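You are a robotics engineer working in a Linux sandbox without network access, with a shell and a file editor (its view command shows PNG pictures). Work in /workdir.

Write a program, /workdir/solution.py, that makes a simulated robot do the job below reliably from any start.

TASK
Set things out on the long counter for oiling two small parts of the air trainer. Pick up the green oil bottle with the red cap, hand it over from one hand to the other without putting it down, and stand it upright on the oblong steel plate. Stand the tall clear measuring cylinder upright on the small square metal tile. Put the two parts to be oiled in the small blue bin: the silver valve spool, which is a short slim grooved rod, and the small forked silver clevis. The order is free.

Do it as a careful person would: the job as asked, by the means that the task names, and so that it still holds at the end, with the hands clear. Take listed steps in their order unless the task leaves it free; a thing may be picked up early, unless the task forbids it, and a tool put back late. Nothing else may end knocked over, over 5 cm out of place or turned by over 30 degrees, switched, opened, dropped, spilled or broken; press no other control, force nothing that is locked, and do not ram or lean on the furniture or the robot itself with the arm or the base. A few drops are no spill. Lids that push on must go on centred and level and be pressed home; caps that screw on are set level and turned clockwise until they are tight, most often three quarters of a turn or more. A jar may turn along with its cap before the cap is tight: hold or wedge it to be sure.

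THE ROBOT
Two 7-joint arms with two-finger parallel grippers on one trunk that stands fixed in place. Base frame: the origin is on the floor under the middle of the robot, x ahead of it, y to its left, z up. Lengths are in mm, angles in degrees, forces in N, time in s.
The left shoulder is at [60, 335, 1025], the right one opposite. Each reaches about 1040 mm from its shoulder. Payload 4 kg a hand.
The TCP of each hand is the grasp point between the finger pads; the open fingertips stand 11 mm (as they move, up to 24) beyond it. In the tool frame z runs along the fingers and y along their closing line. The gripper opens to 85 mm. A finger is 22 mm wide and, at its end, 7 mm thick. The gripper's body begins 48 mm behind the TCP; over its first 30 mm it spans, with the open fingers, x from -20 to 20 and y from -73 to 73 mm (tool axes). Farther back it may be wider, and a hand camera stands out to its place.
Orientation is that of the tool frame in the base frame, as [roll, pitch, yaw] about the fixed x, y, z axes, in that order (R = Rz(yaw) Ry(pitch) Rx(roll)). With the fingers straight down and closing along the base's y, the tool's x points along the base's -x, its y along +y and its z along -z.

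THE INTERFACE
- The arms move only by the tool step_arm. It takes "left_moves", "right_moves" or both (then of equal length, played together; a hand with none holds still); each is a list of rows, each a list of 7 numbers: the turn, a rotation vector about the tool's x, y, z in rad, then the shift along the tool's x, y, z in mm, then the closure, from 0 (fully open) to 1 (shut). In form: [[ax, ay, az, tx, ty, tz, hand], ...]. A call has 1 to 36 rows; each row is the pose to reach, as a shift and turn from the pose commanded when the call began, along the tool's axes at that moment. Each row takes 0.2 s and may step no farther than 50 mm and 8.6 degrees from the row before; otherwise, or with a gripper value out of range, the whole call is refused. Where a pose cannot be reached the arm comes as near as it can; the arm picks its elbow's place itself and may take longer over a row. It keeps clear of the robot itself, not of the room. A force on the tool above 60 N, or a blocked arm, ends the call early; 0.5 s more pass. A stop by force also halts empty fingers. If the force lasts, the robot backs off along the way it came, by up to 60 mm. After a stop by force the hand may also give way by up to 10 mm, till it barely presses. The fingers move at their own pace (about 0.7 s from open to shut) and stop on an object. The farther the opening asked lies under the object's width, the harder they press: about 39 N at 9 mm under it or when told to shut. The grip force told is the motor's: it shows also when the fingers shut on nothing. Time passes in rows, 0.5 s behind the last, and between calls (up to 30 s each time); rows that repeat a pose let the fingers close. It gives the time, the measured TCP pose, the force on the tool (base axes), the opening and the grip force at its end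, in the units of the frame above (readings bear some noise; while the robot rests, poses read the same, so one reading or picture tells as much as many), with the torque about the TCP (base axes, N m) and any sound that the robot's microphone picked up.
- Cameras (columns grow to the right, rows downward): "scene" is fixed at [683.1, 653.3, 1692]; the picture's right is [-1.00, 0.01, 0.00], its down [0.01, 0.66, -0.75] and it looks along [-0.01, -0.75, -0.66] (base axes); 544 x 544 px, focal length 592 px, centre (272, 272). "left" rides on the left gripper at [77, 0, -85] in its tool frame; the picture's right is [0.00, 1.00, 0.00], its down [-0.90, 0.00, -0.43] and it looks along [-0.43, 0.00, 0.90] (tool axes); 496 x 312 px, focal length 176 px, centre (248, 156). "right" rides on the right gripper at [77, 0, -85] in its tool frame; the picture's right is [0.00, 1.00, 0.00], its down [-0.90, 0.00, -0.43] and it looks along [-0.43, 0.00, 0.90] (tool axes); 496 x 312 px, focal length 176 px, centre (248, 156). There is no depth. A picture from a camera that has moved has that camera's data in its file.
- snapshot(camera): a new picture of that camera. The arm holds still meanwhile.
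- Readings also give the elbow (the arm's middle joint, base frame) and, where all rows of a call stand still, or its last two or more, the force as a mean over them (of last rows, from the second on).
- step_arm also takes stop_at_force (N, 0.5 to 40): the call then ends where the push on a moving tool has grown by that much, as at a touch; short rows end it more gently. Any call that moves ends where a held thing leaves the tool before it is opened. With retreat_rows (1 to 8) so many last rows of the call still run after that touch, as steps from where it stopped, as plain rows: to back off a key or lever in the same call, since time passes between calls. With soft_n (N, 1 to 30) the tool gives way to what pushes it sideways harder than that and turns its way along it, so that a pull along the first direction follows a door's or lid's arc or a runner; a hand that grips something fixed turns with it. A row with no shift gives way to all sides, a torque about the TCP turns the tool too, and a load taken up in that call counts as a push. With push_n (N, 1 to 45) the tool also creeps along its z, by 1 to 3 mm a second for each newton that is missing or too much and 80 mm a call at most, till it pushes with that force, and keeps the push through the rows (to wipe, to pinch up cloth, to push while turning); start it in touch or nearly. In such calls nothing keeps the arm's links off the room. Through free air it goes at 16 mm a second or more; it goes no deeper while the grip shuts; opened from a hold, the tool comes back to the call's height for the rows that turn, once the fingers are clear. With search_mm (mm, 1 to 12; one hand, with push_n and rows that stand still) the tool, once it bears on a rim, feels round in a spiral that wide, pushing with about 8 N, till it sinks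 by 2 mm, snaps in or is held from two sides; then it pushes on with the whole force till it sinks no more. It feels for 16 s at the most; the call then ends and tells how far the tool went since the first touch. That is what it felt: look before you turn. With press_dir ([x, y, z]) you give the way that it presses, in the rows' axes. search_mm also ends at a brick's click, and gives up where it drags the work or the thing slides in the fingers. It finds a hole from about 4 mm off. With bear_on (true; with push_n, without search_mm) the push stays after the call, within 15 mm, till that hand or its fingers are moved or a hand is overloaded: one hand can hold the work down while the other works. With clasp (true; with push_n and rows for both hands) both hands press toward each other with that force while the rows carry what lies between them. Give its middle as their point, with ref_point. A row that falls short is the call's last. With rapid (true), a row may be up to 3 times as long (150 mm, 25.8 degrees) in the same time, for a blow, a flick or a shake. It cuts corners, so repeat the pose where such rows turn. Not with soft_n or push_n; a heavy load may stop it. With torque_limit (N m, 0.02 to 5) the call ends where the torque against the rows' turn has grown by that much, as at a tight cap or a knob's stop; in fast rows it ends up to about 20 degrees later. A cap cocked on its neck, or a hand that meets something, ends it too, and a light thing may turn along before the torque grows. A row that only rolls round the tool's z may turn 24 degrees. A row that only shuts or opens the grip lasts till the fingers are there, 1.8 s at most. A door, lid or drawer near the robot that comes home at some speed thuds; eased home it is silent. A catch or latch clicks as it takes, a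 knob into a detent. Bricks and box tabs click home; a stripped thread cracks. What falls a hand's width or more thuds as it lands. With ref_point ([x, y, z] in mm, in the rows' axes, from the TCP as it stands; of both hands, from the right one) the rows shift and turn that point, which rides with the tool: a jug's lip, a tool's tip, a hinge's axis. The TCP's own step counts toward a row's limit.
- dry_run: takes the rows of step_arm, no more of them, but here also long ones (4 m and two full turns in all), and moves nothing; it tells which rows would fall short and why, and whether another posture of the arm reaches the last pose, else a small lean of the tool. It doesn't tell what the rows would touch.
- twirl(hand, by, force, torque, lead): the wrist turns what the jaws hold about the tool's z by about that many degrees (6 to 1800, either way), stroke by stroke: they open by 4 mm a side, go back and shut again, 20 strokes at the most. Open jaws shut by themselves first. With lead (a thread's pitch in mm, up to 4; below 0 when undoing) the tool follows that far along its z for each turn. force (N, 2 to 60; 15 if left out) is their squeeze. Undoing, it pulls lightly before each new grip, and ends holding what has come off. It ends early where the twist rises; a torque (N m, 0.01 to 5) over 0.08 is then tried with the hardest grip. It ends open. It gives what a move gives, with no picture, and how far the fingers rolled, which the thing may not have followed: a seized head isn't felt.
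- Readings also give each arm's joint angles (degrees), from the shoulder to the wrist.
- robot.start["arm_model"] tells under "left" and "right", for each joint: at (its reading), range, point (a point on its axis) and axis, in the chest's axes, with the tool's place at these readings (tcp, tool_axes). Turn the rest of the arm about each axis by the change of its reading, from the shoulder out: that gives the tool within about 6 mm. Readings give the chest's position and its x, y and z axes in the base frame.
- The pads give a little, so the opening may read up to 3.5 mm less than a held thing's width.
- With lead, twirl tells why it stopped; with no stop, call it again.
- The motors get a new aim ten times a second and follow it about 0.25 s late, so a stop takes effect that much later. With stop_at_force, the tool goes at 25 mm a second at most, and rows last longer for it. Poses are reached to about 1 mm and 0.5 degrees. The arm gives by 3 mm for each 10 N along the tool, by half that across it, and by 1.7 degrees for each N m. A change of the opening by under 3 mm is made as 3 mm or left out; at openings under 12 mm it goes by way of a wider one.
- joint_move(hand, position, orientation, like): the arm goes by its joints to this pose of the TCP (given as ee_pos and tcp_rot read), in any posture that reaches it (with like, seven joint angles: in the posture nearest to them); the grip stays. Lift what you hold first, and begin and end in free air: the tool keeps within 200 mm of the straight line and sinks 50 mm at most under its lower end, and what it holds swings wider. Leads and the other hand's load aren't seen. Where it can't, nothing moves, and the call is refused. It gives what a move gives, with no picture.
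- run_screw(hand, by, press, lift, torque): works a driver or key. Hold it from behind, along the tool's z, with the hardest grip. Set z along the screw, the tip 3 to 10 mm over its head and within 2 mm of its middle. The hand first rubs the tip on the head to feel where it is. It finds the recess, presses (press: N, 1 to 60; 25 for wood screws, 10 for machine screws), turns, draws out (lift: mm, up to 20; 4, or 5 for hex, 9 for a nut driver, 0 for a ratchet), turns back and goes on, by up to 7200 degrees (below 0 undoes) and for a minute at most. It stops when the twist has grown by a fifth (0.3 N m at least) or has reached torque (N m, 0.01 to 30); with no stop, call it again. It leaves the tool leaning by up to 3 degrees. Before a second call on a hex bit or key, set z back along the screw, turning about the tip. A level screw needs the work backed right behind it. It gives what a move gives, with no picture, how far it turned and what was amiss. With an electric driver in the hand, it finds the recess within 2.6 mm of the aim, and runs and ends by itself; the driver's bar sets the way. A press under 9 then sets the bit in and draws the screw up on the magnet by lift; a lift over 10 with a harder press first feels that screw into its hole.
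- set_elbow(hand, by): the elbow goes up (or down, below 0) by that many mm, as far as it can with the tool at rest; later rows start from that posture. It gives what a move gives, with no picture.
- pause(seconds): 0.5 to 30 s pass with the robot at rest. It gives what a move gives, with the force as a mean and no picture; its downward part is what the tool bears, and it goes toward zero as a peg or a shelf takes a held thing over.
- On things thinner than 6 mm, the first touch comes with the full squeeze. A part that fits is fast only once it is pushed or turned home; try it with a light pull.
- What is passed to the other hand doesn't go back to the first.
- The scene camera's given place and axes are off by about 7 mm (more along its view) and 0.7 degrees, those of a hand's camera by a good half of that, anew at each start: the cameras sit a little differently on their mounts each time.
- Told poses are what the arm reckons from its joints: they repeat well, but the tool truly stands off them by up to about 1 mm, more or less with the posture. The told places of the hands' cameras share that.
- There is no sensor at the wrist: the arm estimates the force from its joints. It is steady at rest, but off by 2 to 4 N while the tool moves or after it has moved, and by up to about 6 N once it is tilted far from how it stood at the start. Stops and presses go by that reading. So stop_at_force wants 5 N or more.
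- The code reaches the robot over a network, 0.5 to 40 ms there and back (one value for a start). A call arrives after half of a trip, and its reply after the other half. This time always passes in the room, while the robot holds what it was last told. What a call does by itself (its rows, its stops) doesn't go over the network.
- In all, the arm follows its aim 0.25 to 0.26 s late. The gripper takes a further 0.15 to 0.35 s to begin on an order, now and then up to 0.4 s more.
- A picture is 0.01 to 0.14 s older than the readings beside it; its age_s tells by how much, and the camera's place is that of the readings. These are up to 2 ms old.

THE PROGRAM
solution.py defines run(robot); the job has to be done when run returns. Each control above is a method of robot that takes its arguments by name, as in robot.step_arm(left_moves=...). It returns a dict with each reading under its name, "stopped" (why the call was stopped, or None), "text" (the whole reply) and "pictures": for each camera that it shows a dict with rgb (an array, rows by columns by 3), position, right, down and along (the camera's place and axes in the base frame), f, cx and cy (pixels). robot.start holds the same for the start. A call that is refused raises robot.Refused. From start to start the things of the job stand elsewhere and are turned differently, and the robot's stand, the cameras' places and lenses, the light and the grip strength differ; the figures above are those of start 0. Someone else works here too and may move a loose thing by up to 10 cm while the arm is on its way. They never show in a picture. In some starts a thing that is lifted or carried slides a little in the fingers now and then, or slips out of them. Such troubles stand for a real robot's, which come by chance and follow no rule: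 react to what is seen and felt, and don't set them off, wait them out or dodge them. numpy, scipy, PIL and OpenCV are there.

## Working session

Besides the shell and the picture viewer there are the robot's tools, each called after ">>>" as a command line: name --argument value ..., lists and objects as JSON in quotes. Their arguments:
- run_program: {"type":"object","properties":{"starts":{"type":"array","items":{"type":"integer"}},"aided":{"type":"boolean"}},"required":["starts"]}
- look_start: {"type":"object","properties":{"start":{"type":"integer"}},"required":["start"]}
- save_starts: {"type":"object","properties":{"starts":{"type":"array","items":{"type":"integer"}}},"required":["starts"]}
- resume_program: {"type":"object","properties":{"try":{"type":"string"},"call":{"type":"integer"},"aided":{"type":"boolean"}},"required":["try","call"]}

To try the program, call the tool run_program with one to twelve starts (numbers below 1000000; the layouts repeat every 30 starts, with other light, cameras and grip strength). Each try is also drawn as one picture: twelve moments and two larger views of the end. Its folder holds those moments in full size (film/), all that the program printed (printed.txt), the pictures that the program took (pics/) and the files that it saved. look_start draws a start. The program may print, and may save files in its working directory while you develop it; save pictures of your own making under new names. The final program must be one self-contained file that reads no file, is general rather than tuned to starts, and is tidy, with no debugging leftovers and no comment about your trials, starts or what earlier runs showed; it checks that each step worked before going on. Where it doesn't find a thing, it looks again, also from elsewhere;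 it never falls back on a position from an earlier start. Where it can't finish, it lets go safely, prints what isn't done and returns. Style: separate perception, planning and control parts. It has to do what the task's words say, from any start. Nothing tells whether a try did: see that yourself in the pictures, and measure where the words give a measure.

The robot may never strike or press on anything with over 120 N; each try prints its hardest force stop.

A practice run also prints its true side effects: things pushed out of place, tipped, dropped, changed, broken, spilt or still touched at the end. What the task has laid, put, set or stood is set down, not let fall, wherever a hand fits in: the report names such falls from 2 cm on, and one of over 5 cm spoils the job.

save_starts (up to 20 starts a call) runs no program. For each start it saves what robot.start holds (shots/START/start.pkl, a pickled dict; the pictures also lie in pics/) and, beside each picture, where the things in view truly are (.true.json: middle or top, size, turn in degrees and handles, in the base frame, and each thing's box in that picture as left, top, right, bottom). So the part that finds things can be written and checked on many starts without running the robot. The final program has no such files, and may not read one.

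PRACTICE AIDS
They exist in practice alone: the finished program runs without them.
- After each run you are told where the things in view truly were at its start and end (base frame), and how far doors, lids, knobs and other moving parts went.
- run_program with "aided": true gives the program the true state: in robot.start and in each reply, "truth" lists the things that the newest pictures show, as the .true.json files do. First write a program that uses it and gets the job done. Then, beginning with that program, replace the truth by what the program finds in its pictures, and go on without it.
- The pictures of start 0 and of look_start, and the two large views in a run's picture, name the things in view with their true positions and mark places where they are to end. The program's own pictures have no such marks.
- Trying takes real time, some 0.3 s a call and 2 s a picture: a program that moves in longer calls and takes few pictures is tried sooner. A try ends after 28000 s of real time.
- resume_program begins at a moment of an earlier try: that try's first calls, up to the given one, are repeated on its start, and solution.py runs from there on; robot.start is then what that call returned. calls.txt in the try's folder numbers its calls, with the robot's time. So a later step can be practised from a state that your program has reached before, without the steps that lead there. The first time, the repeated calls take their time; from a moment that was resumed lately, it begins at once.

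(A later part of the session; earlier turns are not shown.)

View /workdir/dev/strip.png

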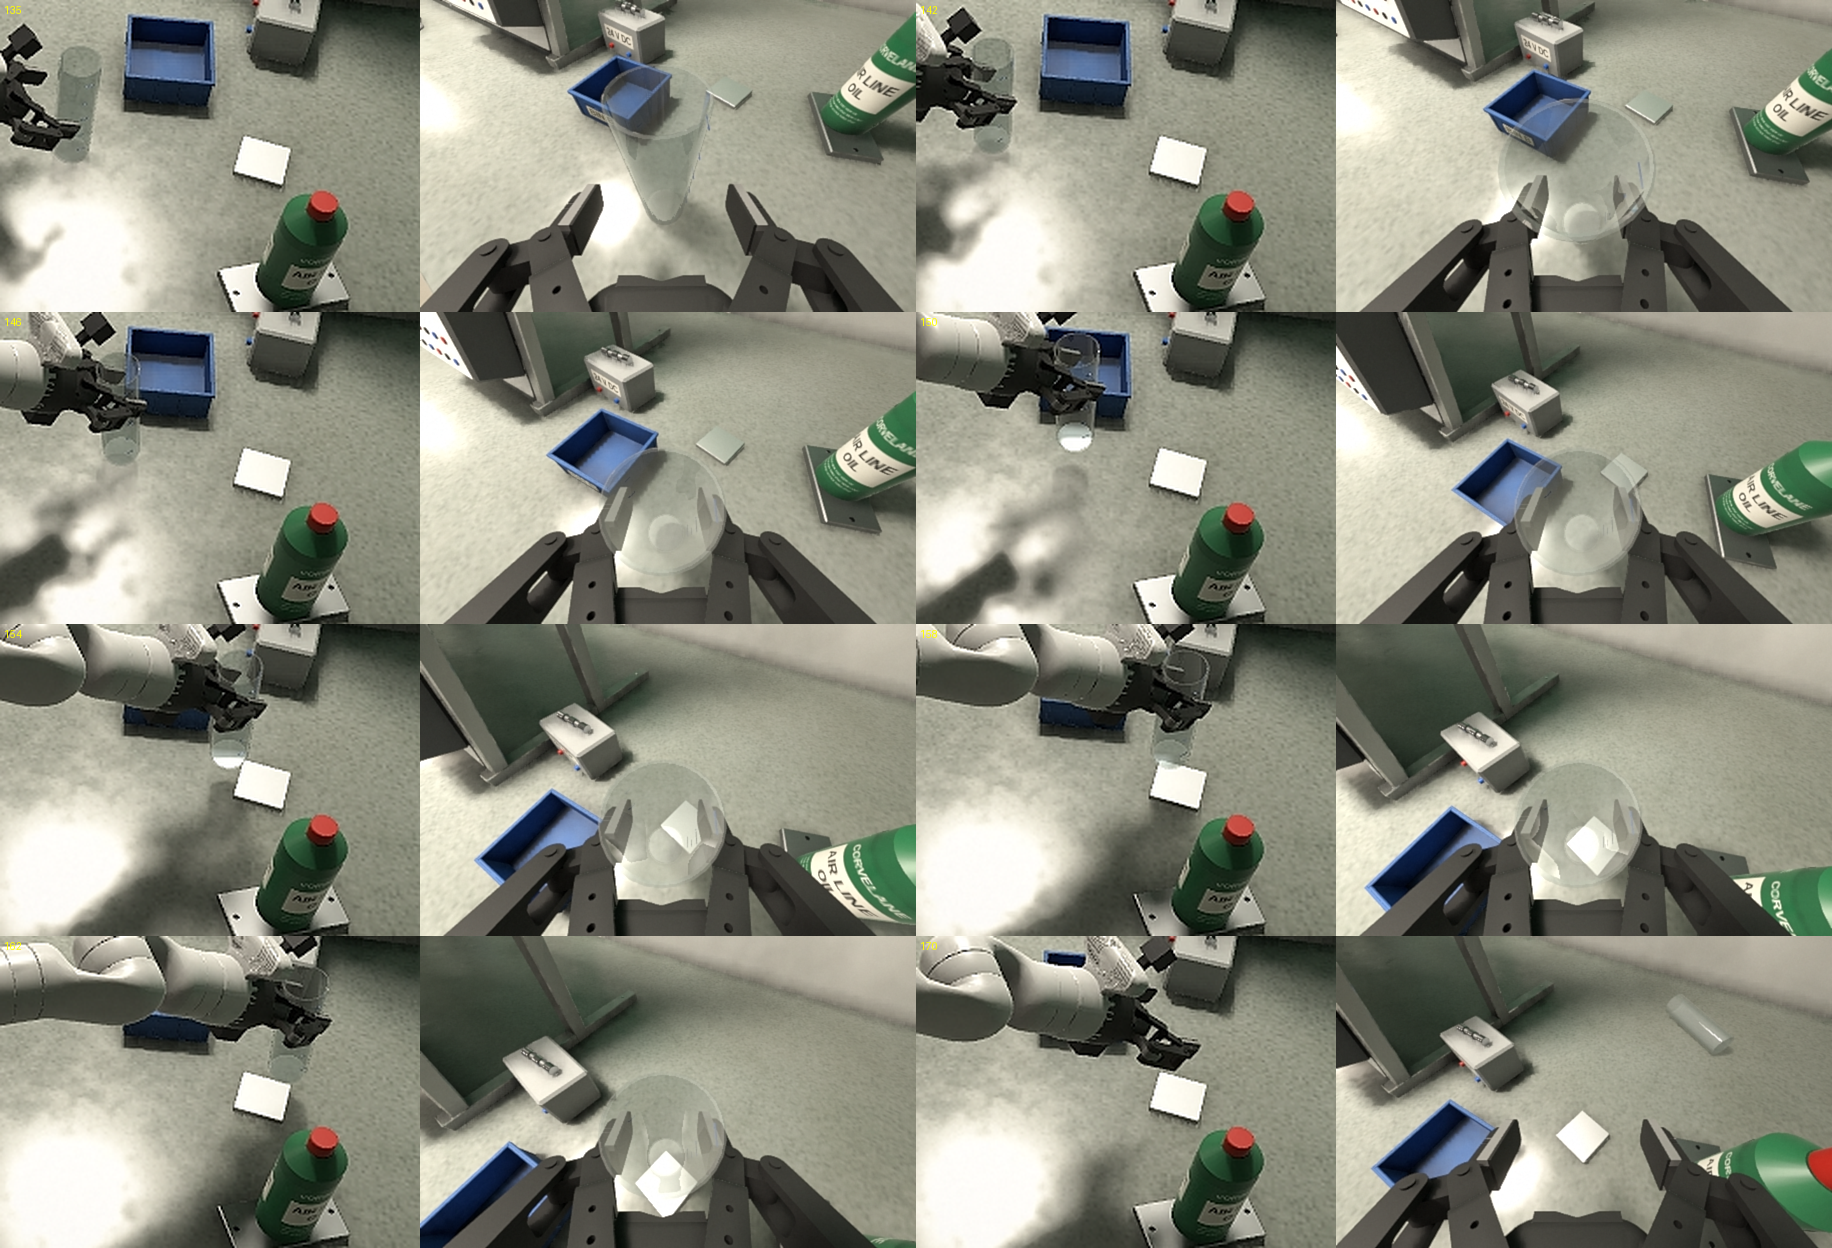

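```bash
cd /workdir/dev; cat parts/90_truth.py; cat parts/17_world.py; cat parts/00_head.py
```

```text
# ---- development only: logs the calls and compares what the program believes with the truth
import pickle, sys, time, traceback
np.set_printoptions(precision=1, suppress=True, linewidth=200)
NAMES={'air tool oil can':'bottle','steel slide plate':'plate','measuring cylinder':'cylinder','polished metal tile':'tile','valve spool':'spool','rod clevis':'clevis','parts bin':'bin','power supply box':'supply','valve body':'valve'}
TRUTH={}
RESUME={}
LOG=[]
LOOKS=[]
class Proxy:
    def __init__(s,r): s.r=r; s.start={**RESUME.get('start',{}),**r.start}; s.Refused=r.Refused; s.note(r.start); LOG.append(('start',{},s.start,dict(TRUTH)))
    def note(s,rep):
        for t in rep.get('truth',[]):
            if t['name'] in NAMES and 'centre' in t: TRUTH[NAMES[t['name']]]={**t,'call':len(LOG)}
            if t['name']=='bin blue' and TRUTH.get('bin',{}).get('call')!=len(LOG): TRUTH['bin']={'centre':[t['top'][0],t['top'][1],t['top'][2]+22],'yaw':t['yaw'],'tilt':0,'call':len(LOG)}
    def __getattr__(s,n):
        def f(**k):
            try: rep=getattr(s.r,n)(**k)
            except s.Refused as e:
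                print('  after',len(LOG)-1,n,'REFUSED',str(e)[:90],np.array(k.get('position',0)),np.array(k.get('like',0))); raise
            s.note(rep)
            LOG.append((n,k,{a:b for a,b in rep.items() if a not in('truth',)},dict(TRUTH)))
            if rep['stopped'] and 'as much as' not in rep['stopped']: print('  call',len(LOG)-1,n,rep['stopped'][:90])
            return rep
        return f
def plain(t): return (t.name,np.array(t.centre),np.array(t.axis),t.on_end)
_look=Job.look; _transfer=Job.transfer; _find=World.find; SAID={}
def compare(job,things):
    for n,t in things.items():
        T=TRUTH.get(n)
        if T and len(LOG)-T['call']<=3:
            d=t.centre-np.array(T['centre'])
            if n not in BYSTANDERS and length(d)>6 and length(d-SAID.get(n,0))>3: print('  call',len(LOG)-1,'WRONG',n,d,'tilt',T['tilt']); SAID[n]=d
def look(s,*a):
    before={n:plain(t) for n,t in s.world.things.items()}; hb={h:(g.name,g.width,g.centre,g.axis,g.up) for h,g in s.body.held.items() if g}; old=dict(s.body.held)
    r=_look(s,*a)
    LOOKS.append(dict(call=len(LOG),before=before,held=hb,after={n:plain(t) for n,t in s.world.things.items()},held_after={h:(g.name,g.width,g.centre,g.axis,g.up) for h,g in s.body.held.items() if g},fits={},mounts=s.world.mounts))
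    for n,t in s.world.things.items():
        if n in before and length(t.centre-before[n][1])>9: print('  call',len(LOG)-1,'moved',n,t.centre-before[n][1])
    for h,g in s.body.held.items():
        if g and length(g.centre-old[h].centre)>5: print('  call',len(LOG)-1,'slid',g.name,'to %.0f'%g.height)
    compare(s,{**s.world.things,**{g.name:s.body.load(h) for h,g in s.body.held.items() if g and g.name in PROFILES}})
    return r
def transfer(s,c):
    print(len(LOG)-1,c.grip.name,c.hand[0],'%.0f'%c.score,'aside' if c.aside else ''); return _transfer(s,c)
def find(s,names,views):
    _find(s,names,views)
    for n in names:
        if n not in s.things: print('  NOT FOUND',n)
        elif n in TRUTH and length(s.things[n].centre-TRUTH[n]['centre'])>7: print('  find WRONG',n,s.things[n].centre-TRUTH[n]['centre'])
Job.look=look; Job.transfer=transfer; World.find=find
_do=Job.do
def do(s):
    if RESUME:
        s.laid=set(RESUME['laid']); s.keeper=RESUME['keeper']; s.world.mounts={k:np.array(v) for k,v in RESUME['mounts'].items()}
        s.world.things={n:Thing(n,np.array(c),np.array(a)) for n,(c,a) in RESUME['things'].items()}; s.body.closure={h:1-s.body.opening(h)/85 for h in HANDS}
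        exec(RESUME['code'],{**globals(),'s':s})
    try: _do(s)
    except Exception: traceback.print_exc(file=sys.stdout); raise
Job.do=do
_run=run
def run(robot):
    t=time.process_time()
    try: _run(Proxy(robot))
    finally: pickle.dump(LOG,open('log.pkl','wb')); pickle.dump(LOOKS,open('looks.pkl','wb')); print('calls',len(LOG),'looks',len(LOOKS),'cpu %.0f'%(time.process_time()-t))
# --------------------------------------------------------------------------
# Perception: keeping track of the things
# --------------------------------------------------------------------------

MOVED_AT_MOST = 135.0
WELL_SHOWN = 50.0
CLOSE_BY = 350.0
LEAST_SLIDE = 10.0
LEAST_PUSH = 6.0
SLIGHT_SHIFT = 3.5
BYSTANDERS = ("supply", "valve")


def clearly_better(new, old):
    """Whether a fit beats another; the farther off it is, the better it has to match."""
    distance = min(length(new.thing.centre - old.thing.centre), 90)
    return new.score > (1.1 + distance / 100) * max(old.score, 0) + 0.02


def seen_in_hand(vessel, closing_line, views):
    """A held vessel as the views show it: it may have slid down between the pads."""
    def slid(fit):
        return (vessel.centre - fit.thing.centre) @ vessel.axis > LEAST_SLIDE

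    matcher = Matcher(vessel, views, {}, None)
    shifts = np.array([vessel.axis, np.cross(vessel.axis, closing_line)])
    fits = [matcher.refine(vessel.centre - slide * vessel.axis, vessel.axis, shifts) for slide in range(0, 91, 6)]
    fit = max(fits, key=lambda fit: fit.score / (1.15 if slid(fit) else 1))
    return replace(vessel, centre=fit.thing.centre) if slid(fit) and fit.score > 0.6 * SURE[vessel.name] else vessel


class World:
    """What the pictures have shown of the things and of the cameras; the backdrop is the start's scene view."""

    def __init__(self, backdrop):
        self.backdrop = backdrop
        self.mounts = {}
        self.things = {}
        self.first_places = {}
        self.gone = {}
        self.refuted = []

    def view(self, camera, picture, balls):
        view = View(camera, picture, balls)
        view.remount(self.mounts.get(camera, np.zeros(6)))
        return view

    def best_real(self, fits):
        """The best fit, but rather not one at a place where a close look has shown nothing."""
        def refuted(thing):
            return any(ghost.name == thing.name and length(ghost.centre - thing.centre) < 15 for ghost in self.refuted)

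        return max(fits, key=lambda fit: (fit.sure and not refuted(fit.thing), fit.weight), default=Fit())

    def find(self, names, views):
        """Searches the whole counter for things; the first views also tell how the cameras are mounted."""
        self.mounts = self.mounts or calibrate(views)
        self.backdrop.remount(self.mounts["scene"])
        for name in names:
            others = {other: thing for other, thing in self.things.items() if other != name}
            fit = Fit()
            for guess in postures(name):
                if fit.weight < 1.2 * SURE[name]:
                    fit = self.best_real([*search(guess, views, others), *filter(None, [fit])])
            if fit.sure:
                self.things[name] = fit.thing
                self.first_places.setdefault(name, fit.thing.centre)

    def fit_at_start(self, thing, views, others):
        """A pose's fit in the backdrop, if that has it in view and the scene camera has the main say now."""
        scene, *hands = views
        then, now, by_hands = (Matcher(thing, some, others, support_of(thing, self.things)).fit(thing)
                               for some in ([self.backdrop.masked_like(scene)], [scene], hands))
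        return then if by_hands.shown < now.shown < 1.4 * then.shown else Fit()

    def screened(self, thing, views, others):
        """Whether a thing was just as hard to see when it stood there at the start: something may hide it."""
        unmoved = length(thing.centre - self.first_places[thing.name]) < 2 * LEAST_PUSH
        then = unmoved and self.fit_at_start(thing, views, others)
        return bool(then) and not then.sure

    def look_alike(self, fit, views, others):
        """Whether a fit's pose matched about as well at the start, so that nothing has come there."""
        return self.fit_at_start(fit.thing, views, others).score > 0.75 * fit.score

    def follow(self, name, views, loads):
        """Keeps a thing where it was, unless the views show it better close by or plainly elsewhere."""
        thing, others = self.things[name], {**self.things, **loads}
        matcher = Matcher(thing, views, others, support_of(thing, self.things))
        old, new = matcher.fit(thing), matcher.refine(thing.centre, thing.axis)
        occupied = matcher.occupied(thing)
        traces = new.score > 0.5 * SURE[name] or occupied or matcher.outlined(thing)
        self.gone[name] = old.shown > WELL_SHOWN and not traces and not self.screened(thing, views, others)
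        close = matcher.shown_within(CLOSE_BY, new.thing) > 3 * WELL_SHOWN
        sharper = close and clearly_better(new, old) and name not in ("bin", *BYSTANDERS)
        shifted = old.score < 0.7 * new.score and length(new.thing.centre - thing.centre) > LEAST_PUSH
        pushed = name == "bin" and shifted and new.weight > SURE[name]
        if new.sure and (sharper or pushed):
            self.things[name] = new.thing
        faint = new.score < (0.5 if occupied and not close else 1.3) * SURE[name]
        if old.shown > WELL_SHOWN and (faint or pushed):
            fits = search(thing, views, others, MOVED_AT_MOST)
            found = self.best_real(fit for fit in fits if fit.thing.foot < thing.foot + 1)
            needed = 2.0 if occupied else 0.75 if self.gone[name] else 1.1
            plain = (found.weight if name == "bin" else found.score) > needed * SURE[name]
            if plain and clearly_better(found, new) and not self.look_alike(found, views, others):
                self.things[name], self.gone[name] = found.thing, False

    def update(self, views, loads, heeded):
        """Follows all things; tells whether the heeded one has shifted at all, or another more than slightly."""
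        before = dict(self.things)
        for name in SIZES:
            if name in self.things:
                self.follow(name, views, loads)
        return any(length(self.things[name].centre - thing.centre) > SLIGHT_SHIFT * (name != heeded)
                   for name, thing in before.items())

    def forget(self, name):
        if name in self.things:
            self.refuted.append(self.things.pop(name))

    def confirm(self, name):
        """Forgets a thing if the last look has shown its place without it; tells whether it is still known."""
        if self.gone.get(name):
            self.forget(name)
        return name in self.things


"""Sets out the oil bottle, the measuring cylinder, the valve spool and the clevis.

Lengths are in mm and angles in degrees, in the base frame. A hand's pose is
[x, y, z, heading, pitch]: the fingers point along the heading, pitched below
the horizontal, and their closing line is level.
"""

from collections import namedtuple
from contextlib import suppress
from copy import copy
from dataclasses import dataclass, replace
from functools import cached_property
from itertools import combinations, permutations, product

import cv2
import numpy as np
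from scipy.optimize import least_squares
from scipy.sparse.csgraph import dijkstra
from scipy.spatial.transform import Rotation

# --------------------------------------------------------------------------
# The things and the robot
# --------------------------------------------------------------------------

COUNTER = 900.0
WORK_AREA = ((404, 1080), (-780, 440))
TRAINER_FRONT = 580.0
TRAINER_GAP = 92.0
BIN_FLOOR = 3.0
BIN_INSIDE = 52.5
FULL_OPENING = 85.0
HANDS = ("left", "right")
OTHER = {"left": "right", "right": "left"}
UP = np.array([0.0, 0.0, 1.0])

SIZES = {  # in the order in which they are looked for, the plainest first
    "bottle": (68, 68, 170),
    "bin": (120, 120, 50),
    "valve": (52, 36, 36),
    "supply": (126, 80, 75),
    "plate": (140, 70, 12),
    "tile": (64, 64, 9),
    "clevis": (51, 20, 20),
    "spool": (70, 16, 16),
    "cylinder": (50, 50, 170),
}
PROFILES = {  # (height, radius) of the two vessels
    "bottle": ((0, 34), (136, 34), (153, 14.3), (170, 14.3)),
    "cylinder": ((0, 22.7), (170, 25)),
}
PARTS = ("clevis", "spool")
WEIGHTS = {"bottle": 4.5, "cylinder": 1.5, "clevis": 1.0, "spool": 1.0}
GOALS = {"bottle": "plate", "cylinder": "tile", "clevis": "bin", "spool": "bin"}
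SUPPORTS = {name: ("supply", "bin", "plate", "tile") for name in PARTS} | {name: ("plate", "tile") for name in PROFILES}


def level(heading):
    """The horizontal unit vector of a heading."""
    h = np.radians(heading)
    return np.stack([np.cos(h), np.sin(h), np.zeros_like(h)], -1)


def heading_of(vector):
    return np.degrees(np.arctan2(vector[..., 1], vector[..., 0]))


def wrap(angle, period=360.0):
    return (angle + period / 2) % period - period / 2


def length(vectors):
    return np.linalg.norm(vectors, axis=-1)


def unit(vectors):
    return vectors / np.maximum(length(vectors), 1e-9)[..., None]


def grid(*ranges):
    return np.stack(np.meshgrid(*ranges, indexing="ij"), -1)


def turn_about(axis, degrees):
    k = np.cross(np.eye(3), axis)
    angle = np.radians(degrees)[..., None, None]
    return np.eye(3) + np.sin(angle) * k + (1 - np.cos(angle)) * (k @ k)


def tool_axes(heading, pitch):
    """The tool's axes as columns, with the camera on the upper side."""
    p = np.radians(pitch)[..., None]
    x = level(heading) * np.sin(p) + UP * np.cos(p)
    z = level(heading) * np.cos(p) - UP * np.sin(p)
    return np.stack([x, np.cross(z, x), z], -1)


def pose_of(position, axes):
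    angles = heading_of(axes[..., 1]) + 90, np.degrees(np.arctan2(-axes[..., 2, 2], axes[..., 2, 0]))
    return np.concatenate([position, np.stack([wrap(angles[0]), angles[1]], -1)], -1)


def pose_change(start, goal):
    return np.concatenate([(goal - start)[..., :3], wrap((goal - start)[..., 3:])], -1)


def radius_at(name, height):
    return np.interp(height, *zip(*PROFILES[name]))


@dataclass
class Thing:
    """A thing by its middle and its long axis.

    A vessel's axis points to its top; that of a part that stands on end lies across it.
    """

    name: str
    centre: np.ndarray
    axis: np.ndarray
    on_end: bool = False

    @property
    def yaw(self):
        return heading_of(self.axis)

    @property
    def standing(self):
        return self.name in PROFILES and self.axis[2] > 0.7

    @property
    def lying(self):
        return self.name in PROFILES and not self.standing

    @property
    def size(self):
        size = np.array(SIZES[self.name], float)
        return size[::-1] if self.lying or self.on_end else size

    @property
    def foot(self):
        return self.centre[2] - self.size[2] / 2

    @property
    def top(self):
        return self.centre[2] + self.size[2] / 2

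    @property
    def seat(self):
        """The height at which other things rest on it or in it."""
        return self.foot + BIN_FLOOR if self.name == "bin" else self.top

    def gap_to(self, places):
        """How far places lie outside its outline, seen from above."""
        offsets = (places - self.centre) @ turn_about(UP, self.yaw)
        if self.standing:
            return length(offsets[..., :2]) - self.size[0] / 2
        outside = abs(offsets[..., :2]) - self.size[:2] / 2
        return length(np.maximum(outside, 0)) + np.minimum(outside.max(-1), 0)


def upright(name, place, surface):
    """A vessel standing at a place on a surface of the given height."""
    return Thing(name, np.array([place[0], place[1], surface + SIZES[name][2] / 2]), UP)


def come_to_rest(thing, surface):
    """A thing as it rests on a surface once it is let go."""
    axis = UP if thing.name in PROFILES else level(thing.yaw)
    return replace(upright(thing.name, thing.centre, surface), axis=axis)


def support_of(thing, things):
    for name in SUPPORTS.get(thing.name, ()):
        if name in things and things[name].gap_to(thing.centre) < 0 and abs(things[name].seat - thing.foot) < 5:
            return name
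    return "counter"


def trainer_side(things):
    """The trainer stands to the left of the supply box."""
    return things["supply"].centre[1] + TRAINER_GAP if "supply" in things else 300.0
```

```bash
cd /workdir/dev; cat parts/10_perception.py parts/15_search.py
```

```text
# --------------------------------------------------------------------------
# Perception: pictures and the cameras' true places
# --------------------------------------------------------------------------

CAMERAS = ("scene", *HANDS)
MOUNT_SPREAD = np.array([(7, 7, 12, 0.7, 0.7, 0.7)] + [(4, 4, 4, 0.4, 0.4, 0.4)] * 2)
OPPONENT_COLOURS = np.float32([(1, 1, 1), (1.5, 0, -1.5), (-0.75, 1.5, -0.75)]) / 3
MAP_STEP = 2.0
PATCH = 22


def blur(image, sigma):
    return cv2.GaussianBlur(image, (0, 0), sigma)


def sample(image, columns, rows):
    """The image's values at tables of pixels; zero outside it."""
    return cv2.remap(image, np.float32(columns), np.float32(rows), cv2.INTER_LINEAR)


class View:
    """A picture with its camera and the robot's balls at that time."""

    def __init__(self, camera, picture, balls):
        self.camera = camera
        self.rgb = np.float32(picture["rgb"])
        self.f = float(picture["f"])
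        self.middle = np.float32([picture["cx"], picture["cy"]]) - 0.5
        self.told = np.array(picture["position"]), np.array([picture[k] for k in ("right", "down", "along")]).T
        self.position, self.axes = self.told
        self.balls = balls
        self.edge_maps = {}

    def remount(self, error):
        """Corrects the told place by a shift and a turn in the camera's own axes."""
        position, axes = self.told
        self.position = position + axes @ error[:3]
        self.axes = axes @ Rotation.from_rotvec(np.radians(error[3:])).as_matrix()
        vars(self).pop("free", None)

    def pixels(self, x, y, z):
        """Columns and rows of points in the camera's axes; those behind it fall outside the picture."""
        scale = self.f / np.maximum(z, 1e-3)
        return np.clip(x * scale + self.middle[0], -5000, 5000), np.clip(y * scale + self.middle[1], -5000, 5000)

    def project(self, points):
        """Columns, rows and depths of points in the base frame."""
        x, y, z = np.moveaxis((points - self.position) @ self.axes, -1, 0)
        return *self.pixels(x, y, z), z

    def on_counter(self, columns, rows):
        rays = np.stack([columns - self.middle[0], rows - self.middle[1], 0 * rows + self.f], -1) @ self.axes.T
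        return self.position + rays * (COUNTER - self.position[2]) / rays[..., 2:]

    def cover(self, groups):
        """The pixels that lie within or just round the hull of any group of points."""
        mask = np.zeros(self.rgb.shape[:2], np.uint8)
        for points in groups:
            columns, rows, depth = self.project(points)
            if (depth > 2).sum() > 2:
                corners = np.int32(np.stack([columns, rows], -1)[depth > 2].round())
                cv2.fillConvexPoly(mask, cv2.convexHull(corners), 1)
        return cv2.dilate(mask, cv2.getStructuringElement(cv2.MORPH_ELLIPSE, (7, 7))) > 0

    @cached_property
    def free(self):
        """The pixels that the robot leaves free."""
        rays = self.balls[:, :3] - self.position
        side = unit(np.cross(rays, self.axes[:, 0] + 1e-3))
        rings = level(np.arange(0, 360, 30))[:, :2] @ np.stack([side, np.cross(unit(rays), side)], 1)
        rings = self.balls[:, None, :3] + 1.05 * self.balls[:, None, 3:] * rings
        ahead = (self.project(rings)[2].min(1) > 2) & (length(rays) > 1.5 * self.balls[:, 3])
        return np.pad(~self.cover(rings[ahead])[2:-2, 2:-2], 2)

    def masked_like(self, other):
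        """This view without the pixels that the robot covers in another of the same camera."""
        view = copy(self)
        view.free = self.free & other.free
        return view

    @cached_property
    def grey(self):
        return np.log(self.rgb.mean(-1) + 8)

    @cached_property
    def tints(self):
        """For red, green and blue, how plainly each pixel has that colour."""
        image = np.log(blur(self.rgb, 0.7) + 12)
        pale = self.free & (np.ptp(image, axis=-1) < 0.35)
        image -= np.median(image[pale], 0) if pale.any() else 0
        others = np.stack([np.roll(image, shift, -1) for shift in (1, 2)])
        lead = image - 0.75 * others.max(0) - 0.25 * others.min(0)
        return np.clip((lead - 0.1) / 0.15, 0, 1)

    def edges(self, scale):
        """Each pixel's edge as a vector of twice its angle, and how busy it is there from 0 to 1."""
        if scale not in self.edge_maps:
            image = np.log(self.rgb + 20) @ OPPONENT_COLOURS.T
            dy, dx = np.gradient(blur(image, 0.6 * scale) - blur(image, 3.5 * scale), axis=(0, 1))
            some = self.free[::3, ::3] | (self.free.mean() < 0.01)
            noise = np.median((dx * dx + dy * dy)[::3, ::3][some], 0)
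            gain = 1 / (noise + 0.2 * noise[0] + 1e-8)
            energy, plus, cross = (dx * dx + dy * dy) @ gain, (dx * dx - dy * dy) @ gain, 2 * dx * dy @ gain
            usual = np.median(energy[::3, ::3][some]) + 1e-6
            around = 0.4 * energy + 0.8 * blur(energy, 1.5 * scale) + 1.5 * usual
            near = blur(energy, 0.8 * scale)
            self.edge_maps[scale] = np.dstack([plus / around, cross / around]), near / (near + 12 * usual)
        return self.edge_maps[scale]


def grain_map(view, places):
    """The counter's fine grain at a grid of places, and where the view shows it."""
    *pixels, depth = view.project(places)
    grey = sample(view.grey, *pixels)
    shown = (sample(np.float32(view.free), *pixels) > 0.99) & (depth < 3.2 * view.f)
    grain = blur(grey, 0.9) - blur(grey, 3.0)
    usual = np.median(abs(grain[shown])) if shown.any() else 1.0
    return grain * shown * (blur(grain * grain, 2.0) < (4 * usual) ** 2), shown


def grain_matches(first, second, places, reach):
    """Pairs of places at which two maps show the same patch of grain."""
    both = cv2.blur(np.float32(first[1] & second[1]), (2 * PATCH, 2 * PATCH))
    padded, edge = np.pad(second[0], reach), PATCH + 2 * reach
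    for i, j in product(*(range(PATCH + 4, count - PATCH, PATCH + 12) for count in both.shape)):
        if both[i, j] < 0.85:
            continue
        fits = cv2.matchTemplate(padded[i - PATCH:i + edge, j - PATCH:j + edge],
                                 first[0][i - PATCH:i + PATCH, j - PATCH:j + PATCH], cv2.TM_CCORR_NORMED)
        u, v = np.unravel_index(fits.argmax(), fits.shape)
        if fits[u, v] > 0.35 and 0 < min(u, v) and max(u, v) < 2 * reach:
            lines = fits[u - 1:u + 2, v], fits[u, v - 1:v + 2]
            du, dv = ((c - a) / (4 * b - 2 * a - 2 * c + 1e-9) for a, b, c in lines)
            yield places[i, j], places[i, j] + MAP_STEP * np.array([u + du - reach, v + dv - reach, 0])


def calibrate(views):
    """The errors of the cameras' mounts that make all views agree about the counter's grain."""
    places = grid(*(np.arange(*span, MAP_STEP) for span in WORK_AREA), [COUNTER])[:, :, 0]

    def remount(scaled):
        errors = dict(zip(CAMERAS, scaled.reshape(-1, 6) * MOUNT_SPREAD))
        for view in views:
            view.remount(errors[view.camera])
        return errors

    def misfit(scaled):
        remount(scaled)
        return np.concatenate([scaled] + [(a.on_counter(*p) - b.on_counter(*q)).ravel() for a, p, b, q in pairs])

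    scaled = np.zeros(MOUNT_SPREAD.size)
    for reach, tolerance in ((55, 15.0), (10, 3.0), (4, 1.0)):
        remount(scaled)
        pairs = []
        for (a, first), (b, second) in combinations([(view, grain_map(view, places)) for view in views], 2):
            found = np.array(list(grain_matches(first, second, places, reach)))
            if len(found):
                pairs.append((a, a.project(found[:, 0])[:2], b, b.project(found[:, 1])[:2]))
        scaled = least_squares(misfit, scaled, loss="cauchy", f_scale=tolerance).x
    return remount(scaled)


# --------------------------------------------------------------------------
# Perception: the things' outlines
# --------------------------------------------------------------------------

HALO = 14.0


def halo_round(long, wide):
    """Points a little way off a rectangle."""
    ring = level(np.arange(0, 360, 22.5))
    return (ring / abs(ring).max(-1, keepdims=True) * (long / 2, wide / 2, 0) + HALO * ring).T


def square(half):
    corners = half * np.array([(1, 1), (-1, 1), (-1, -1), (1, -1)])
    return list(zip(corners, np.roll(corners, 1, 0)))


class Block:
    """The edges of a box that lies level, with more lines (from, to) on its top."""

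    faces_the_eye = False

    def __init__(self, size, spacing, lines=()):
        half = np.array(size) / 2
        edges = [(np.array([*a, half[2]]), np.array([*b, half[2]]), UP, UP) for a, b in lines]
        for (i, j, k), s, t in product(((0, 1, 2), (1, 2, 0), (2, 0, 1)), (-1, 1), (-1, 1)):
            along, first, second = np.eye(3)[[i, j, k]] * np.array([[1], [s], [t]])
            if size[i] > 15:
                edges.append((half * (first + second - along), half * (first + second + along), first, second))
        marks = []
        for a, b, first, second in edges:
            count = max(2, round(length(b - a) / spacing))
            marks += [(a + (b - a) * (n + 0.5) / count, (b - a) / count, first, second) for n in range(count)]
        self.points, self.steps, *self.faces = np.float32(marks).transpose(1, 2, 0)
        self.core = (grid(np.linspace(-0.7, 0.7, 4), (-0.6, 0.6), [0.6]).reshape(-1, 3) * half).T
        self.halo = halo_round(*np.maximum(size[:2], size[2]))

    def outline(self, eyes):
        """For eyes in the shape's axes: points on its edges, their steps along them, and which are seen."""
        first, second = (eyes @ face > (self.points * face).sum(0) for face in self.faces)
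        return self.points, self.steps, first | second


class Round:
    """The edges of a turned shape: sides (height, radius, height, radius), rings (height, radius, facing).

    Its core are places (height, offset from the axis) that lie well within its outline.
    """

    faces_the_eye = True

    def __init__(self, height, spacing, sides, rings, core):
        marks = []
        for (h0, r0, h1, r1), side in product(sides, (-1, 1)):
            count = max(2, round(np.hypot(h1 - h0, r1 - r0) / spacing))
            marks += [(h0 + (h1 - h0) * share - height / 2, r0 + (r1 - r0) * share,
                       (h1 - h0) / count, (r1 - r0) / count, side) for share in (np.arange(count) + 0.5) / count]
        self.sides = np.float32(marks).T
        marks = []
        for h, r, facing in rings:
            count = max(12, round(2 * np.pi * r / spacing))
            marks += [(h - height / 2, r, 2 * np.pi * (n + 0.5) / count, 2 * np.pi * r / count, facing)
                      for n in range(count)]
        self.rings = np.float32(marks).T
        self.core = np.array([(h - height / 2, offset, 0) for h, offset in core]).T
        self.halo = halo_round(height, 2 * rings[0][1])

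    def outline(self, eyes):
        """For eyes in the shape's axes: points on its edges, their steps along them, and which are seen."""
        rise, distance = eyes[:, :1], eyes[:, 2:] + 1e-3
        h, r, dh, dr, side = self.sides
        c = np.clip((r + dr / dh * (rise - h)) / distance, -1, 1)
        s = side * np.sqrt(1 - c * c)
        sides = h, r * s, r * c, dh, dr * s, dr * c, abs(c) < 1
        h, r, angle, step, facing = self.rings
        c, s = np.cos(angle), np.sin(angle)
        rings = h, r * s, r * c, 0 * h, step * c, -step * s, (distance * c > r) | (facing * (rise - h) > 0)
        marks = np.concatenate([np.stack(np.broadcast_arrays(*part), 1) for part in (sides, rings)], 2)
        return marks[:, :3], marks[:, 3:6], marks[:, 6] > 0


SHAPES = {
    "bottle": Round(170, 10, [(3, 34, 136, 34), (136, 34, 152, 15.5), (153, 14.3, 169, 14.3)],
                    [(2, 33.7, -1), (45, 34.4, 0), (92, 34.4, 0), (136, 34, 1), (153, 14.3, 0), (169.5, 13.4, 1)],
                    [*product((12, 30, 146, 163), (-9, 9)), *product((102, 118, 134), (-27, -12, 12, 27))]),
    "cylinder": Round(170, 7, [(3, 22.8, 170, 24.8)], [(1.5, 23, 1), (170.3, 24.7, 1)],
                      product(range(25, 150, 20), [0])),
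    "spool": Round(70, 4, [(0, 8, 17, 8), (17, 4.5, 28, 4.5), (28, 8, 42, 8), (42, 4.5, 53, 4.5), (53, 8, 70, 8)],
                   [(0, 8, -1), (17, 8, 1), (28, 8, -1), (42, 8, 1), (53, 8, -1), (70, 8, 1)],
                   product(range(4, 70, 9), [0])),
    "clevis": Block((50, 20, 20), 5, [((-4, -5.5), (25, -5.5)), ((-4, 5.5), (25, 5.5)), ((-4, -5.5), (-4, 5.5))]),
    "plate": Block((140, 70, 12), 12),
    "tile": Block((62, 62, 9), 6),
    "bin": Block((117, 117, 50), 16, square(BIN_INSIDE)),
    "supply": Block((122, 76, 75), 14),
    "valve": Block((52, 36, 36), 9),
}
CLEVIS_ON_END = Block((20, 20, 50), 5, [((-10, -5.5), (10, -5.5)), ((-10, 5.5), (10, 5.5))])
TINTS = {"valve": [0], "bottle": [0, 1], "bin": [2]}
PERIODS = {"bottle": 360, "cylinder": 360, "clevis": 360, "tile": 90, "bin": 90}


def shape_of(thing):
    return CLEVIS_ON_END if thing.on_end else SHAPES[thing.name]


def frames_of(shape, centres, axes, view):
    """A shape's axes (as columns) at each pose; a round one turns its z toward the camera."""
    across = unit(np.cross(view.position - centres if shape.faces_the_eye else UP, axes))
    return np.stack([axes, across, np.cross(axes, across)], -1)


def outline_points(thing, view):
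    shape = shape_of(thing)
    frame = frames_of(shape, thing.centre, thing.axis, view)
    points = shape.outline(((view.position - thing.centre) @ frame)[None])[0]
    return thing.centre + (frame @ points.reshape(3, -1)).T


# --------------------------------------------------------------------------
# Perception: finding things
# --------------------------------------------------------------------------

SHORT_OUTLINE = 60.0
CANDIDATES = 8
BATCH = 600
SHORTLISTS = dict.fromkeys(SIZES, 1500) | dict.fromkeys(("supply", "plate", "tile"), 9000)
SURE = {"bottle": 0.28, "bin": 0.3, "valve": 0.2, "supply": 0.3, "plate": 0.35, "tile": 0.28,
        "spool": 0.15, "clevis": 0.3, "cylinder": 0.17}


@dataclass
class Fit:
    """A pose of a thing, how well it matches, and how many pixels of its outline are in view."""

    thing: Thing = None
    score: float = 0.0
    shown: float = 0.0

    def __bool__(self):
        return self.thing is not None

    @property
    def sure(self):
        return bool(self) and self.score > SURE[self.thing.name]

    @property
    def weight(self):
        """The score, marked down where few pixels speak for it."""
        return self.score * self.shown / (self.shown + 5 * SHORT_OUTLINE)


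def mouth_of(box):
    """The inner corners of the bin's rim."""
    return box.centre + (box.top - box.centre[2]) * UP + 1.35 * BIN_INSIDE * level(box.yaw + np.arange(45, 360, 90))


class Matcher:
    """Rates poses of one thing on a support by how well its outline and its colour show in some views."""

    def __init__(self, guess, views, things, support):
        self.guess, self.shape, self.views, self.support = guess, shape_of(guess), views, support
        self.name = name = guess.name
        self.fine, self.coarse = [], []
        hiding = [thing for other, thing in things.items()
                  if other not in (name, support) and not (other == "cylinder" and name == "tile")]
        for view in views:
            free = np.float32(view.free & ~view.cover(outline_points(thing, view) for thing in hiding))
            if support == "bin":
                free *= view.cover([mouth_of(things["bin"])])
            fault = 1 - view.tints[..., TINTS[name]].max(-1) if name in TINTS else view.tints.max(-1)
            pixels_per_mm = view.f / length(guess.centre - view.position)
            scale = 1 if pixels_per_mm < 0.75 else 2 if pixels_per_mm < 1.6 else 4
            for maps, (edges, stir) in ((self.fine, view.edges(max(scale // 2, 1))), (self.coarse, view.edges(scale))):
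                maps.append([np.dstack([edges * free[..., None], free]), np.dstack([fault * free, stir * free, free])])
            self.coarse[-1][0] = blur(self.coarse[-1][0], 1.3 * scale)

    def evidence(self, view, edges, looks, centres, axes):
        """For each pose: edges found on the outline, its length in view, and the looks within and round it."""
        frames = frames_of(self.shape, centres, axes, view)
        turn, shift = np.float32(view.axes.T @ frames), np.float32((centres - view.position) @ view.axes)[..., None]
        points, steps, seen = self.shape.outline(-(shift * turn).sum(1))
        x, y, z = (turn @ points + shift).transpose(1, 0, 2)
        dx, dy, dz = (turn @ steps).transpose(1, 0, 2)
        z = np.maximum(z, 1e-3)
        dx, dy = (dx - x * dz / z) * view.f / z, (dy - y * dz / z) * view.f / z
        plus, cross, free = sample(edges, *view.pixels(x, y, z)).transpose(2, 0, 1)
        squared = dx * dx + dy * dy + 1e-9
        weight = seen * np.minimum(np.sqrt(squared), 8)
        found = (weight * (plus * (dy * dy - dx * dx) - 2 * cross * dx * dy) / squared).sum(1)
        shown = (weight * free).sum(1)
        trust = np.clip((shown / (weight.sum(1) + 1e-9) - 0.2) / 0.5, 0, 1)
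        within, around = (sample(looks, *view.pixels(*(turn @ np.float32(marks) + shift).transpose(1, 0, 2))).sum(1)
                          for marks in (self.shape.core, self.shape.halo))
        return trust[:, None] * np.column_stack([found, shown, within, around])

    def cues(self, centres, axes, maps):
        """For each pose: the share of its outline that shows, its length, wrong colour, stir within and round it."""
        sums = np.zeros((len(centres), 8))
        for view, (edges, looks) in zip(self.views, maps):
            *pixels, depth = view.project(centres)
            reach = view.middle + 0.4 * max(SIZES[self.name]) * view.f / np.maximum(depth, 1)[:, None]
            rows = np.flatnonzero((abs(np.transpose(pixels) - view.middle) < reach).all(-1) & (depth > 1))
            for i in range(0, len(rows), BATCH):
                batch = rows[i:i + BATCH]
                sums[batch] += self.evidence(view, edges, looks, centres[batch], axes[batch])
        found, shown, fault, within, inner, _, around, outer = sums.T
        fault = (fault + 0.5 * (self.name in TINTS)) / (inner + 0.5)
        within, around = (within + 0.1) / (inner + 0.5), (around + 0.1) / (outer + 0.5)
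        return found / (shown + SHORT_OUTLINE), shown, fault, within, around

    def rate(self, centres, axes, maps):
        """Each pose's score, and the length of its outline that is in view."""
        scores, shown, fault, within, around = self.cues(centres, axes, maps)
        if self.support == "bin":
            return scores * (1 - fault ** 2) * np.clip(2 * within, 0, 1.3), shown
        if self.support == "supply":  # its edges run close round a part and mark it down
            scores *= 1.25
        if self.name in PARTS:
            return scores * (1 - around) * np.clip(2 * (within - around) + 0.3, 0.1, 2), shown
        if self.name in ("plate", "tile", "cylinder"):
            scores *= 1 - within
        return scores * (1 - fault ** 2), shown

    def fit(self, thing):
        scores, shown = self.rate(thing.centre[None], thing.axis[None], self.fine)
        return Fit(thing, scores[0], shown[0])

    def shown_within(self, distance, thing):
        """The length of a thing's outline in the views that were taken from within a distance."""
        return sum(self.evidence(view, *maps, thing.centre[None], thing.axis[None])[0, 1]
                   for view, maps in zip(self.views, self.fine) if length(view.position - thing.centre) < distance)

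    def occupied(self, thing):
        """Whether a small part's place is as busy as it is with the part there, even if its outline is faint."""
        return self.name in PARTS and self.cues(thing.centre[None], thing.axis[None], self.fine)[3][0] > 0.5

    def outlined(self, thing):
        """Whether a thing's outline shows plainly, however it looks within."""
        return self.cues(thing.centre[None], thing.axis[None], self.fine)[0][0] > 0.35

    def refine(self, centre, axis, shifts=np.eye(3)[:2]):
        """Climbs to the best pose nearby, shifting along two directions and turning about the vertical."""
        turn = np.degrees(5.0 / max(SIZES[self.name])) * (axis[2] < 0.9)
        moves = grid((0, -1, 1), (0, -1, 1), (0, -1, 1) if turn else (0,)).reshape(-1, 3)
        for maps, step in ((self.coarse, 1), (self.fine, 0.4), (self.fine, 0.15)):
            for _ in range(5):
                centres = centre + 2.5 * step * moves[:, :2] @ shifts
                axes = turn_about(UP, turn * step * moves[:, 2]) @ axis
                scores, shown = self.rate(centres, axes, maps)
                best = scores.argmax()
                centre, axis = centres[best], axes[best]
                if best == 0:
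                    break
        return Fit(replace(self.guess, centre=centre, axis=axis), scores[best], shown[best])

    def busiest(self, places):
        """The places round which most edges of the right colour lie."""
        total = 0
        for view, (_, looks) in zip(self.views, self.coarse):
            *pixels, depth = view.project(np.resize(places, (len(places) // 1000 + 1, 1000, 3)))
            spread = np.clip(0.3 * max(SIZES[self.name]) * view.f / max(np.median(depth), 300), 1, 15)
            fault, stir, free = looks.transpose(2, 0, 1)
            total += sample(blur(np.dstack([stir * (1 - fault), free]), spread), *pixels).reshape(-1, 2)
        return places[np.argsort(-(total[:, 0] / (total[:, 1] + 0.3))[:len(places)])[:SHORTLISTS[self.name]]]

    def search(self, places):
        """The best fits with the thing's middle near any of the places."""
        axes = UP[None]
        if not self.guess.standing:
            axes = level(np.arange(0, PERIODS.get(self.name, 180), np.degrees(13.0 / max(SIZES[self.name]))))
            places = self.busiest(places) if len(places) > SHORTLISTS[self.name] else places
        scores = self.rate(np.repeat(places, len(axes), 0), np.tile(axes, (len(places), 1)), self.coarse)[0]
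        scores = scores.reshape(len(places), -1)
        fits = []
        while len(fits) < CANDIDATES and scores.max() > 0.01:
            i, j = np.unravel_index(scores.argmax(), scores.shape)
            fits.append(self.refine(places[i], axes[j]))
            scores[length(places - places[i]) < 12] = 0
        return fits


def postures(name):
    """A thing as it usually rests, and then as it may have landed after a fall."""
    flat = Thing(name, np.zeros(3), level(0.0))
    if name in PROFILES:
        return [replace(flat, axis=UP), flat]
    return [flat, replace(flat, on_end=True)] if name == "clevis" else [flat]


def search(guess, views, things, reach=np.inf):
    """Fits of a thing in the posture of a guess, at all free places of the counter and of what it may rest on."""
    name, size = guess.name, guess.size
    step = 4.0 if max(size) < 100 or name == "cylinder" else 6.0
    area = grid(*(np.arange(*span, step) for span in WORK_AREA), [COUNTER]).reshape(-1, 3)
    if "supply" in things:
        area = area[(area[:, 0] < TRAINER_FRONT + 40) | (area[:, 1] < trainer_side(things))]
    area = area[length((area - guess.centre)[:, :2]) < reach]
    gaps = {other: thing.gap_to(area) for other, thing in things.items()
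            if other != name and (thing.foot < COUNTER + 2 or (thing.standing and name in PARTS))}
    fits = []
    for support in ("counter", *(other for other in SUPPORTS.get(name, ()) if other in gaps and not guess.lying)):
        allowed = np.ones(len(area), bool)
        for other, gap in gaps.items():
            allowed &= gap < 0 if other == support else gap > 0.3 * min(size[:2])
        if allowed.any():
            places = area[allowed]
            places[:, 2] = (things[support].seat if support in things else COUNTER) + size[2] / 2
            fits += Matcher(replace(guess, centre=places.mean(0)), views, things, support).search(places)
    return fits
```

```bash
cd /workdir; cat > dev/probe.py <<'E'
import pickle
def run(robot):
    s=robot.start
    print({k:s[k] for k in s if k.startswith('right_') or k in('t','stopped')})
    print(s.get('text','')[-300:])
    for cam in ('scene','right'):
        r=robot.snapshot(camera=cam)
        for t in r.get('truth',[]):
            if 'cylinder' in t['name'] or 'tile' in t['name']: print(cam,{k:v for k,v in t.items() if k!='box'})
E
cp dev/probe.py solution.py
```

```text
(no output)
```

>>> resume_program --try "041_start241" --call 151 --aided true

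```text
start 241: the program ran to its end; ended at 201 s after 2 calls; force stops 0; side effects: cylinder glass is still touched; picture: runs/042_start241/film.png
truly, at the start (base frame, mm): air tool oil can middle [774.0, -285.0, 985.0], turned -71.0 degrees; steel slide plate middle [883.0, -119.0, 906.0], turned 22.0 degrees; measuring cylinder middle [606.0, 44.0, 985.0], turned 35.0 degrees; polished metal tile middle [856.0, 67.0, 904.0], turned 80.0 degrees; valve spool middle [879.0, 320.0, 983.0], turned -90.0 degrees; bin blue top [719.0, 206.0, 903.0], turned -86.0 degrees; rod clevis middle [607.0, -262.0, 910.0], turned -138.0 degrees
truly, at the end (base frame, mm): air tool oil can middle [883.0, -118.0, 997.0], turned -139.0 degrees; steel slide plate middle [883.0, -119.0, 906.0], turned 22.0 degrees; measuring cylinder middle [867.0, 75.0, 1034.0], turned 34.0 degrees; polished metal tile middle [856.0, 67.0, 904.0], turned 80.0 degrees; valve spool middle [879.0, 320.0, 983.0], turned -90.0 degrees; rod clevis middle [607.0, -262.0, 910.0], turned -138.0 degrees; parts bin middle [719.0, 206.0, 925.0], turned -86.0 degrees; power supply box middle [875.0, 320.0, 937.0], turned -98.0 degrees; counter reset button middle [703.0, 470.0, 1108.0], slid to -0.0 (shut 0.0, open 5.0); relay box stop button middle [703.0, 525.0, 1108.0], slid to -0.0 (shut 0.0, open 5.0); relay box start button middle [703.0, 580.0, 1108.0], slid to -0.0 (shut 0.0, open 5.0)
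truly, parts that move: counter reset button slides from 0 (shut) to 5 (open) mm: -0 at the start, -0 to -0 on the way, -0 at the end; relay box stop button slides from 0 (shut) to 5 (open) mm: -0 at the start, -0 to -0 on the way, -0 at the end; relay box start button slides from 0 (shut) to 5 (open) mm: -0 at the start, -0 to -0 on the way, -0 at the end; relay box power switch turns from 0 (shut) to 90 (open) degrees: 0 at the start, 0 to 0 on the way, 0 at the end
{'stopped': None, 't': 200.5, 'right_ee_pos': [861.9, 71.5, 1076.7], 'right_tcp_rot': [179.8, -58.1, 34.5], 'right_contact_force': [-1.2, -0.5, 0.7], 'right_moment': [0.13, 0.13, 0.22], 'right_opening': 49.6, 'right_grasp_force': 26.8, 'right_joint angles': [17.2, 52.2, -17.2, 47.6, 4.6, 24.0, 10.7], 'right_elbow': [378.0, -237.0, 1284.1]}
ening: 49.6
right_grasp_force: 26.8
right_joint angles: [17.2, 52.2, -17.2, 47.6, 4.6, 24.0, 10.7]
right_elbow: [378.0, -237.0, 1284.1]
right joints allow a turn about the tool's z of: [220.0, -190.0]
chest position: [-0.0, 0.0, 1024.8]
chest axes: [[1.0, 0.0, 0.0], [0.0, 1.0, 0.0], [0.0, 0.0, 1.0]]
scene {'name': 'measuring cylinder', 'centre': [867.0, 75.0, 1034.0], 'size': [52.0, 51.0, 170.0], 'yaw': 34.0, 'tilt': 9, 'foot_top_z': [946.0, 1122.0]}
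scene {'name': 'polished metal tile', 'centre': [856.0, 67.0, 904.0], 'size': [64.0, 64.0, 9.0], 'yaw': 80.0, 'tilt': 0, 'foot_top_z': [900.0, 909.0]}
right {'name': 'measuring cylinder', 'centre': [867.0, 75.0, 1034.0], 'size': [52.0, 51.0, 170.0], 'yaw': 34.0, 'tilt': 9, 'foot_top_z': [946.0, 1122.0]}
right {'name': 'polished metal tile', 'centre': [856.0, 67.0, 904.0], 'size': [64.0, 64.0, 9.0], 'yaw': 80.0, 'tilt': 0, 'foot_top_z': [900.0, 909.0]}
```

>>> resume_program --try "041_start241" --call 156 --aided true

```text
start 241: the program ran to its end; ended at 208 s after 2 calls; force stops 0; side effects: cylinder glass is still touched; picture: runs/043_start241/film.png
truly, at the start (base frame, mm): air tool oil can middle [774.0, -285.0, 985.0], turned -71.0 degrees; steel slide plate middle [883.0, -119.0, 906.0], turned 22.0 degrees; measuring cylinder middle [606.0, 44.0, 985.0], turned 35.0 degrees; polished metal tile middle [856.0, 67.0, 904.0], turned 80.0 degrees; valve spool middle [879.0, 320.0, 983.0], turned -90.0 degrees; bin blue top [719.0, 206.0, 903.0], turned -86.0 degrees; rod clevis middle [607.0, -262.0, 910.0], turned -138.0 degrees
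truly, at the end (base frame, mm): air tool oil can middle [883.0, -118.0, 997.0], turned -139.0 degrees; steel slide plate middle [883.0, -119.0, 906.0], turned 22.0 degrees; measuring cylinder middle [867.0, 75.0, 997.0], turned 34.0 degrees; polished metal tile middle [856.0, 67.0, 904.0], turned 80.0 degrees; valve spool middle [879.0, 320.0, 983.0], turned -90.0 degrees; bin blue top [719.0, 206.0, 903.0], turned -86.0 degrees; rod clevis middle [607.0, -262.0, 910.0], turned -138.0 degrees; parts bin middle [719.0, 206.0, 925.0], turned -86.0 degrees; power supply box middle [875.0, 320.0, 937.0], turned -98.0 degrees; counter reset button middle [703.0, 470.0, 1108.0], slid to -0.0 (shut 0.0, open 5.0); relay box stop button middle [703.0, 525.0, 1108.0], slid to -0.0 (shut 0.0, open 5.0); relay box start button middle [703.0, 580.0, 1108.0], slid to -0.0 (shut 0.0, open 5.0)
truly, parts that move: counter reset button slides from 0 (shut) to 5 (open) mm: -0 at the start, -0 to -0 on the way, -0 at the end; relay box stop button slides from 0 (shut) to 5 (open) mm: -0 at the start, -0 to -0 on the way, -0 at the end; relay box start button slides from 0 (shut) to 5 (open) mm: -0 at the start, -0 to -0 on the way, -0 at the end
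{'stopped': "stopped in row 17 (right hand): the force on the tool changed by as much as was asked; the commanded pose now lies on the row's line, as far along as the tool got", 't': 208.2, 'right_ee_pos': [861.7, 71.4, 1038.9], 'right_tcp_rot': [-180.0, -58.1, 33.9], 'right_contact_force': [0.6, -2.2, 2.4], 'right_moment': [0.2, 0.37, 0.4], 'right_opening': 49.6, 'right_grasp_force': 26.8, 'right_joint angles': [17.2, 53.5, -16.6, 51.9, 4.6, 18.3, 10.4], 'right_elbow': [384.0, -236.0, 1277.1]}
bout the tool's z of: [230.0, -200.0]
chest position: [-0.0, 0.0, 1024.8]
chest axes: [[1.0, 0.0, 0.0], [0.0, 1.0, 0.0], [0.0, 0.0, 1.0]]
stopped in row 17 (right hand): the force on the tool changed by as much as was asked; the commanded pose now lies on the row's line, as far along as the tool got
scene {'name': 'measuring cylinder', 'centre': [867.0, 75.0, 997.0], 'size': [52.0, 51.0, 170.0], 'yaw': 34.0, 'tilt': 9, 'foot_top_z': [908.0, 1085.0]}
scene {'name': 'polished metal tile', 'centre': [856.0, 67.0, 904.0], 'size': [64.0, 64.0, 9.0], 'yaw': 80.0, 'tilt': 0, 'foot_top_z': [900.0, 909.0]}
right {'name': 'measuring cylinder', 'centre': [867.0, 75.0, 997.0], 'size': [52.0, 51.0, 170.0], 'yaw': 34.0, 'tilt': 9, 'foot_top_z': [908.0, 1085.0]}
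right {'name': 'polished metal tile', 'centre': [856.0, 67.0, 904.0], 'size': [64.0, 64.0, 9.0], 'yaw': 80.0, 'tilt': 0, 'foot_top_z': [900.0, 909.0]}
```

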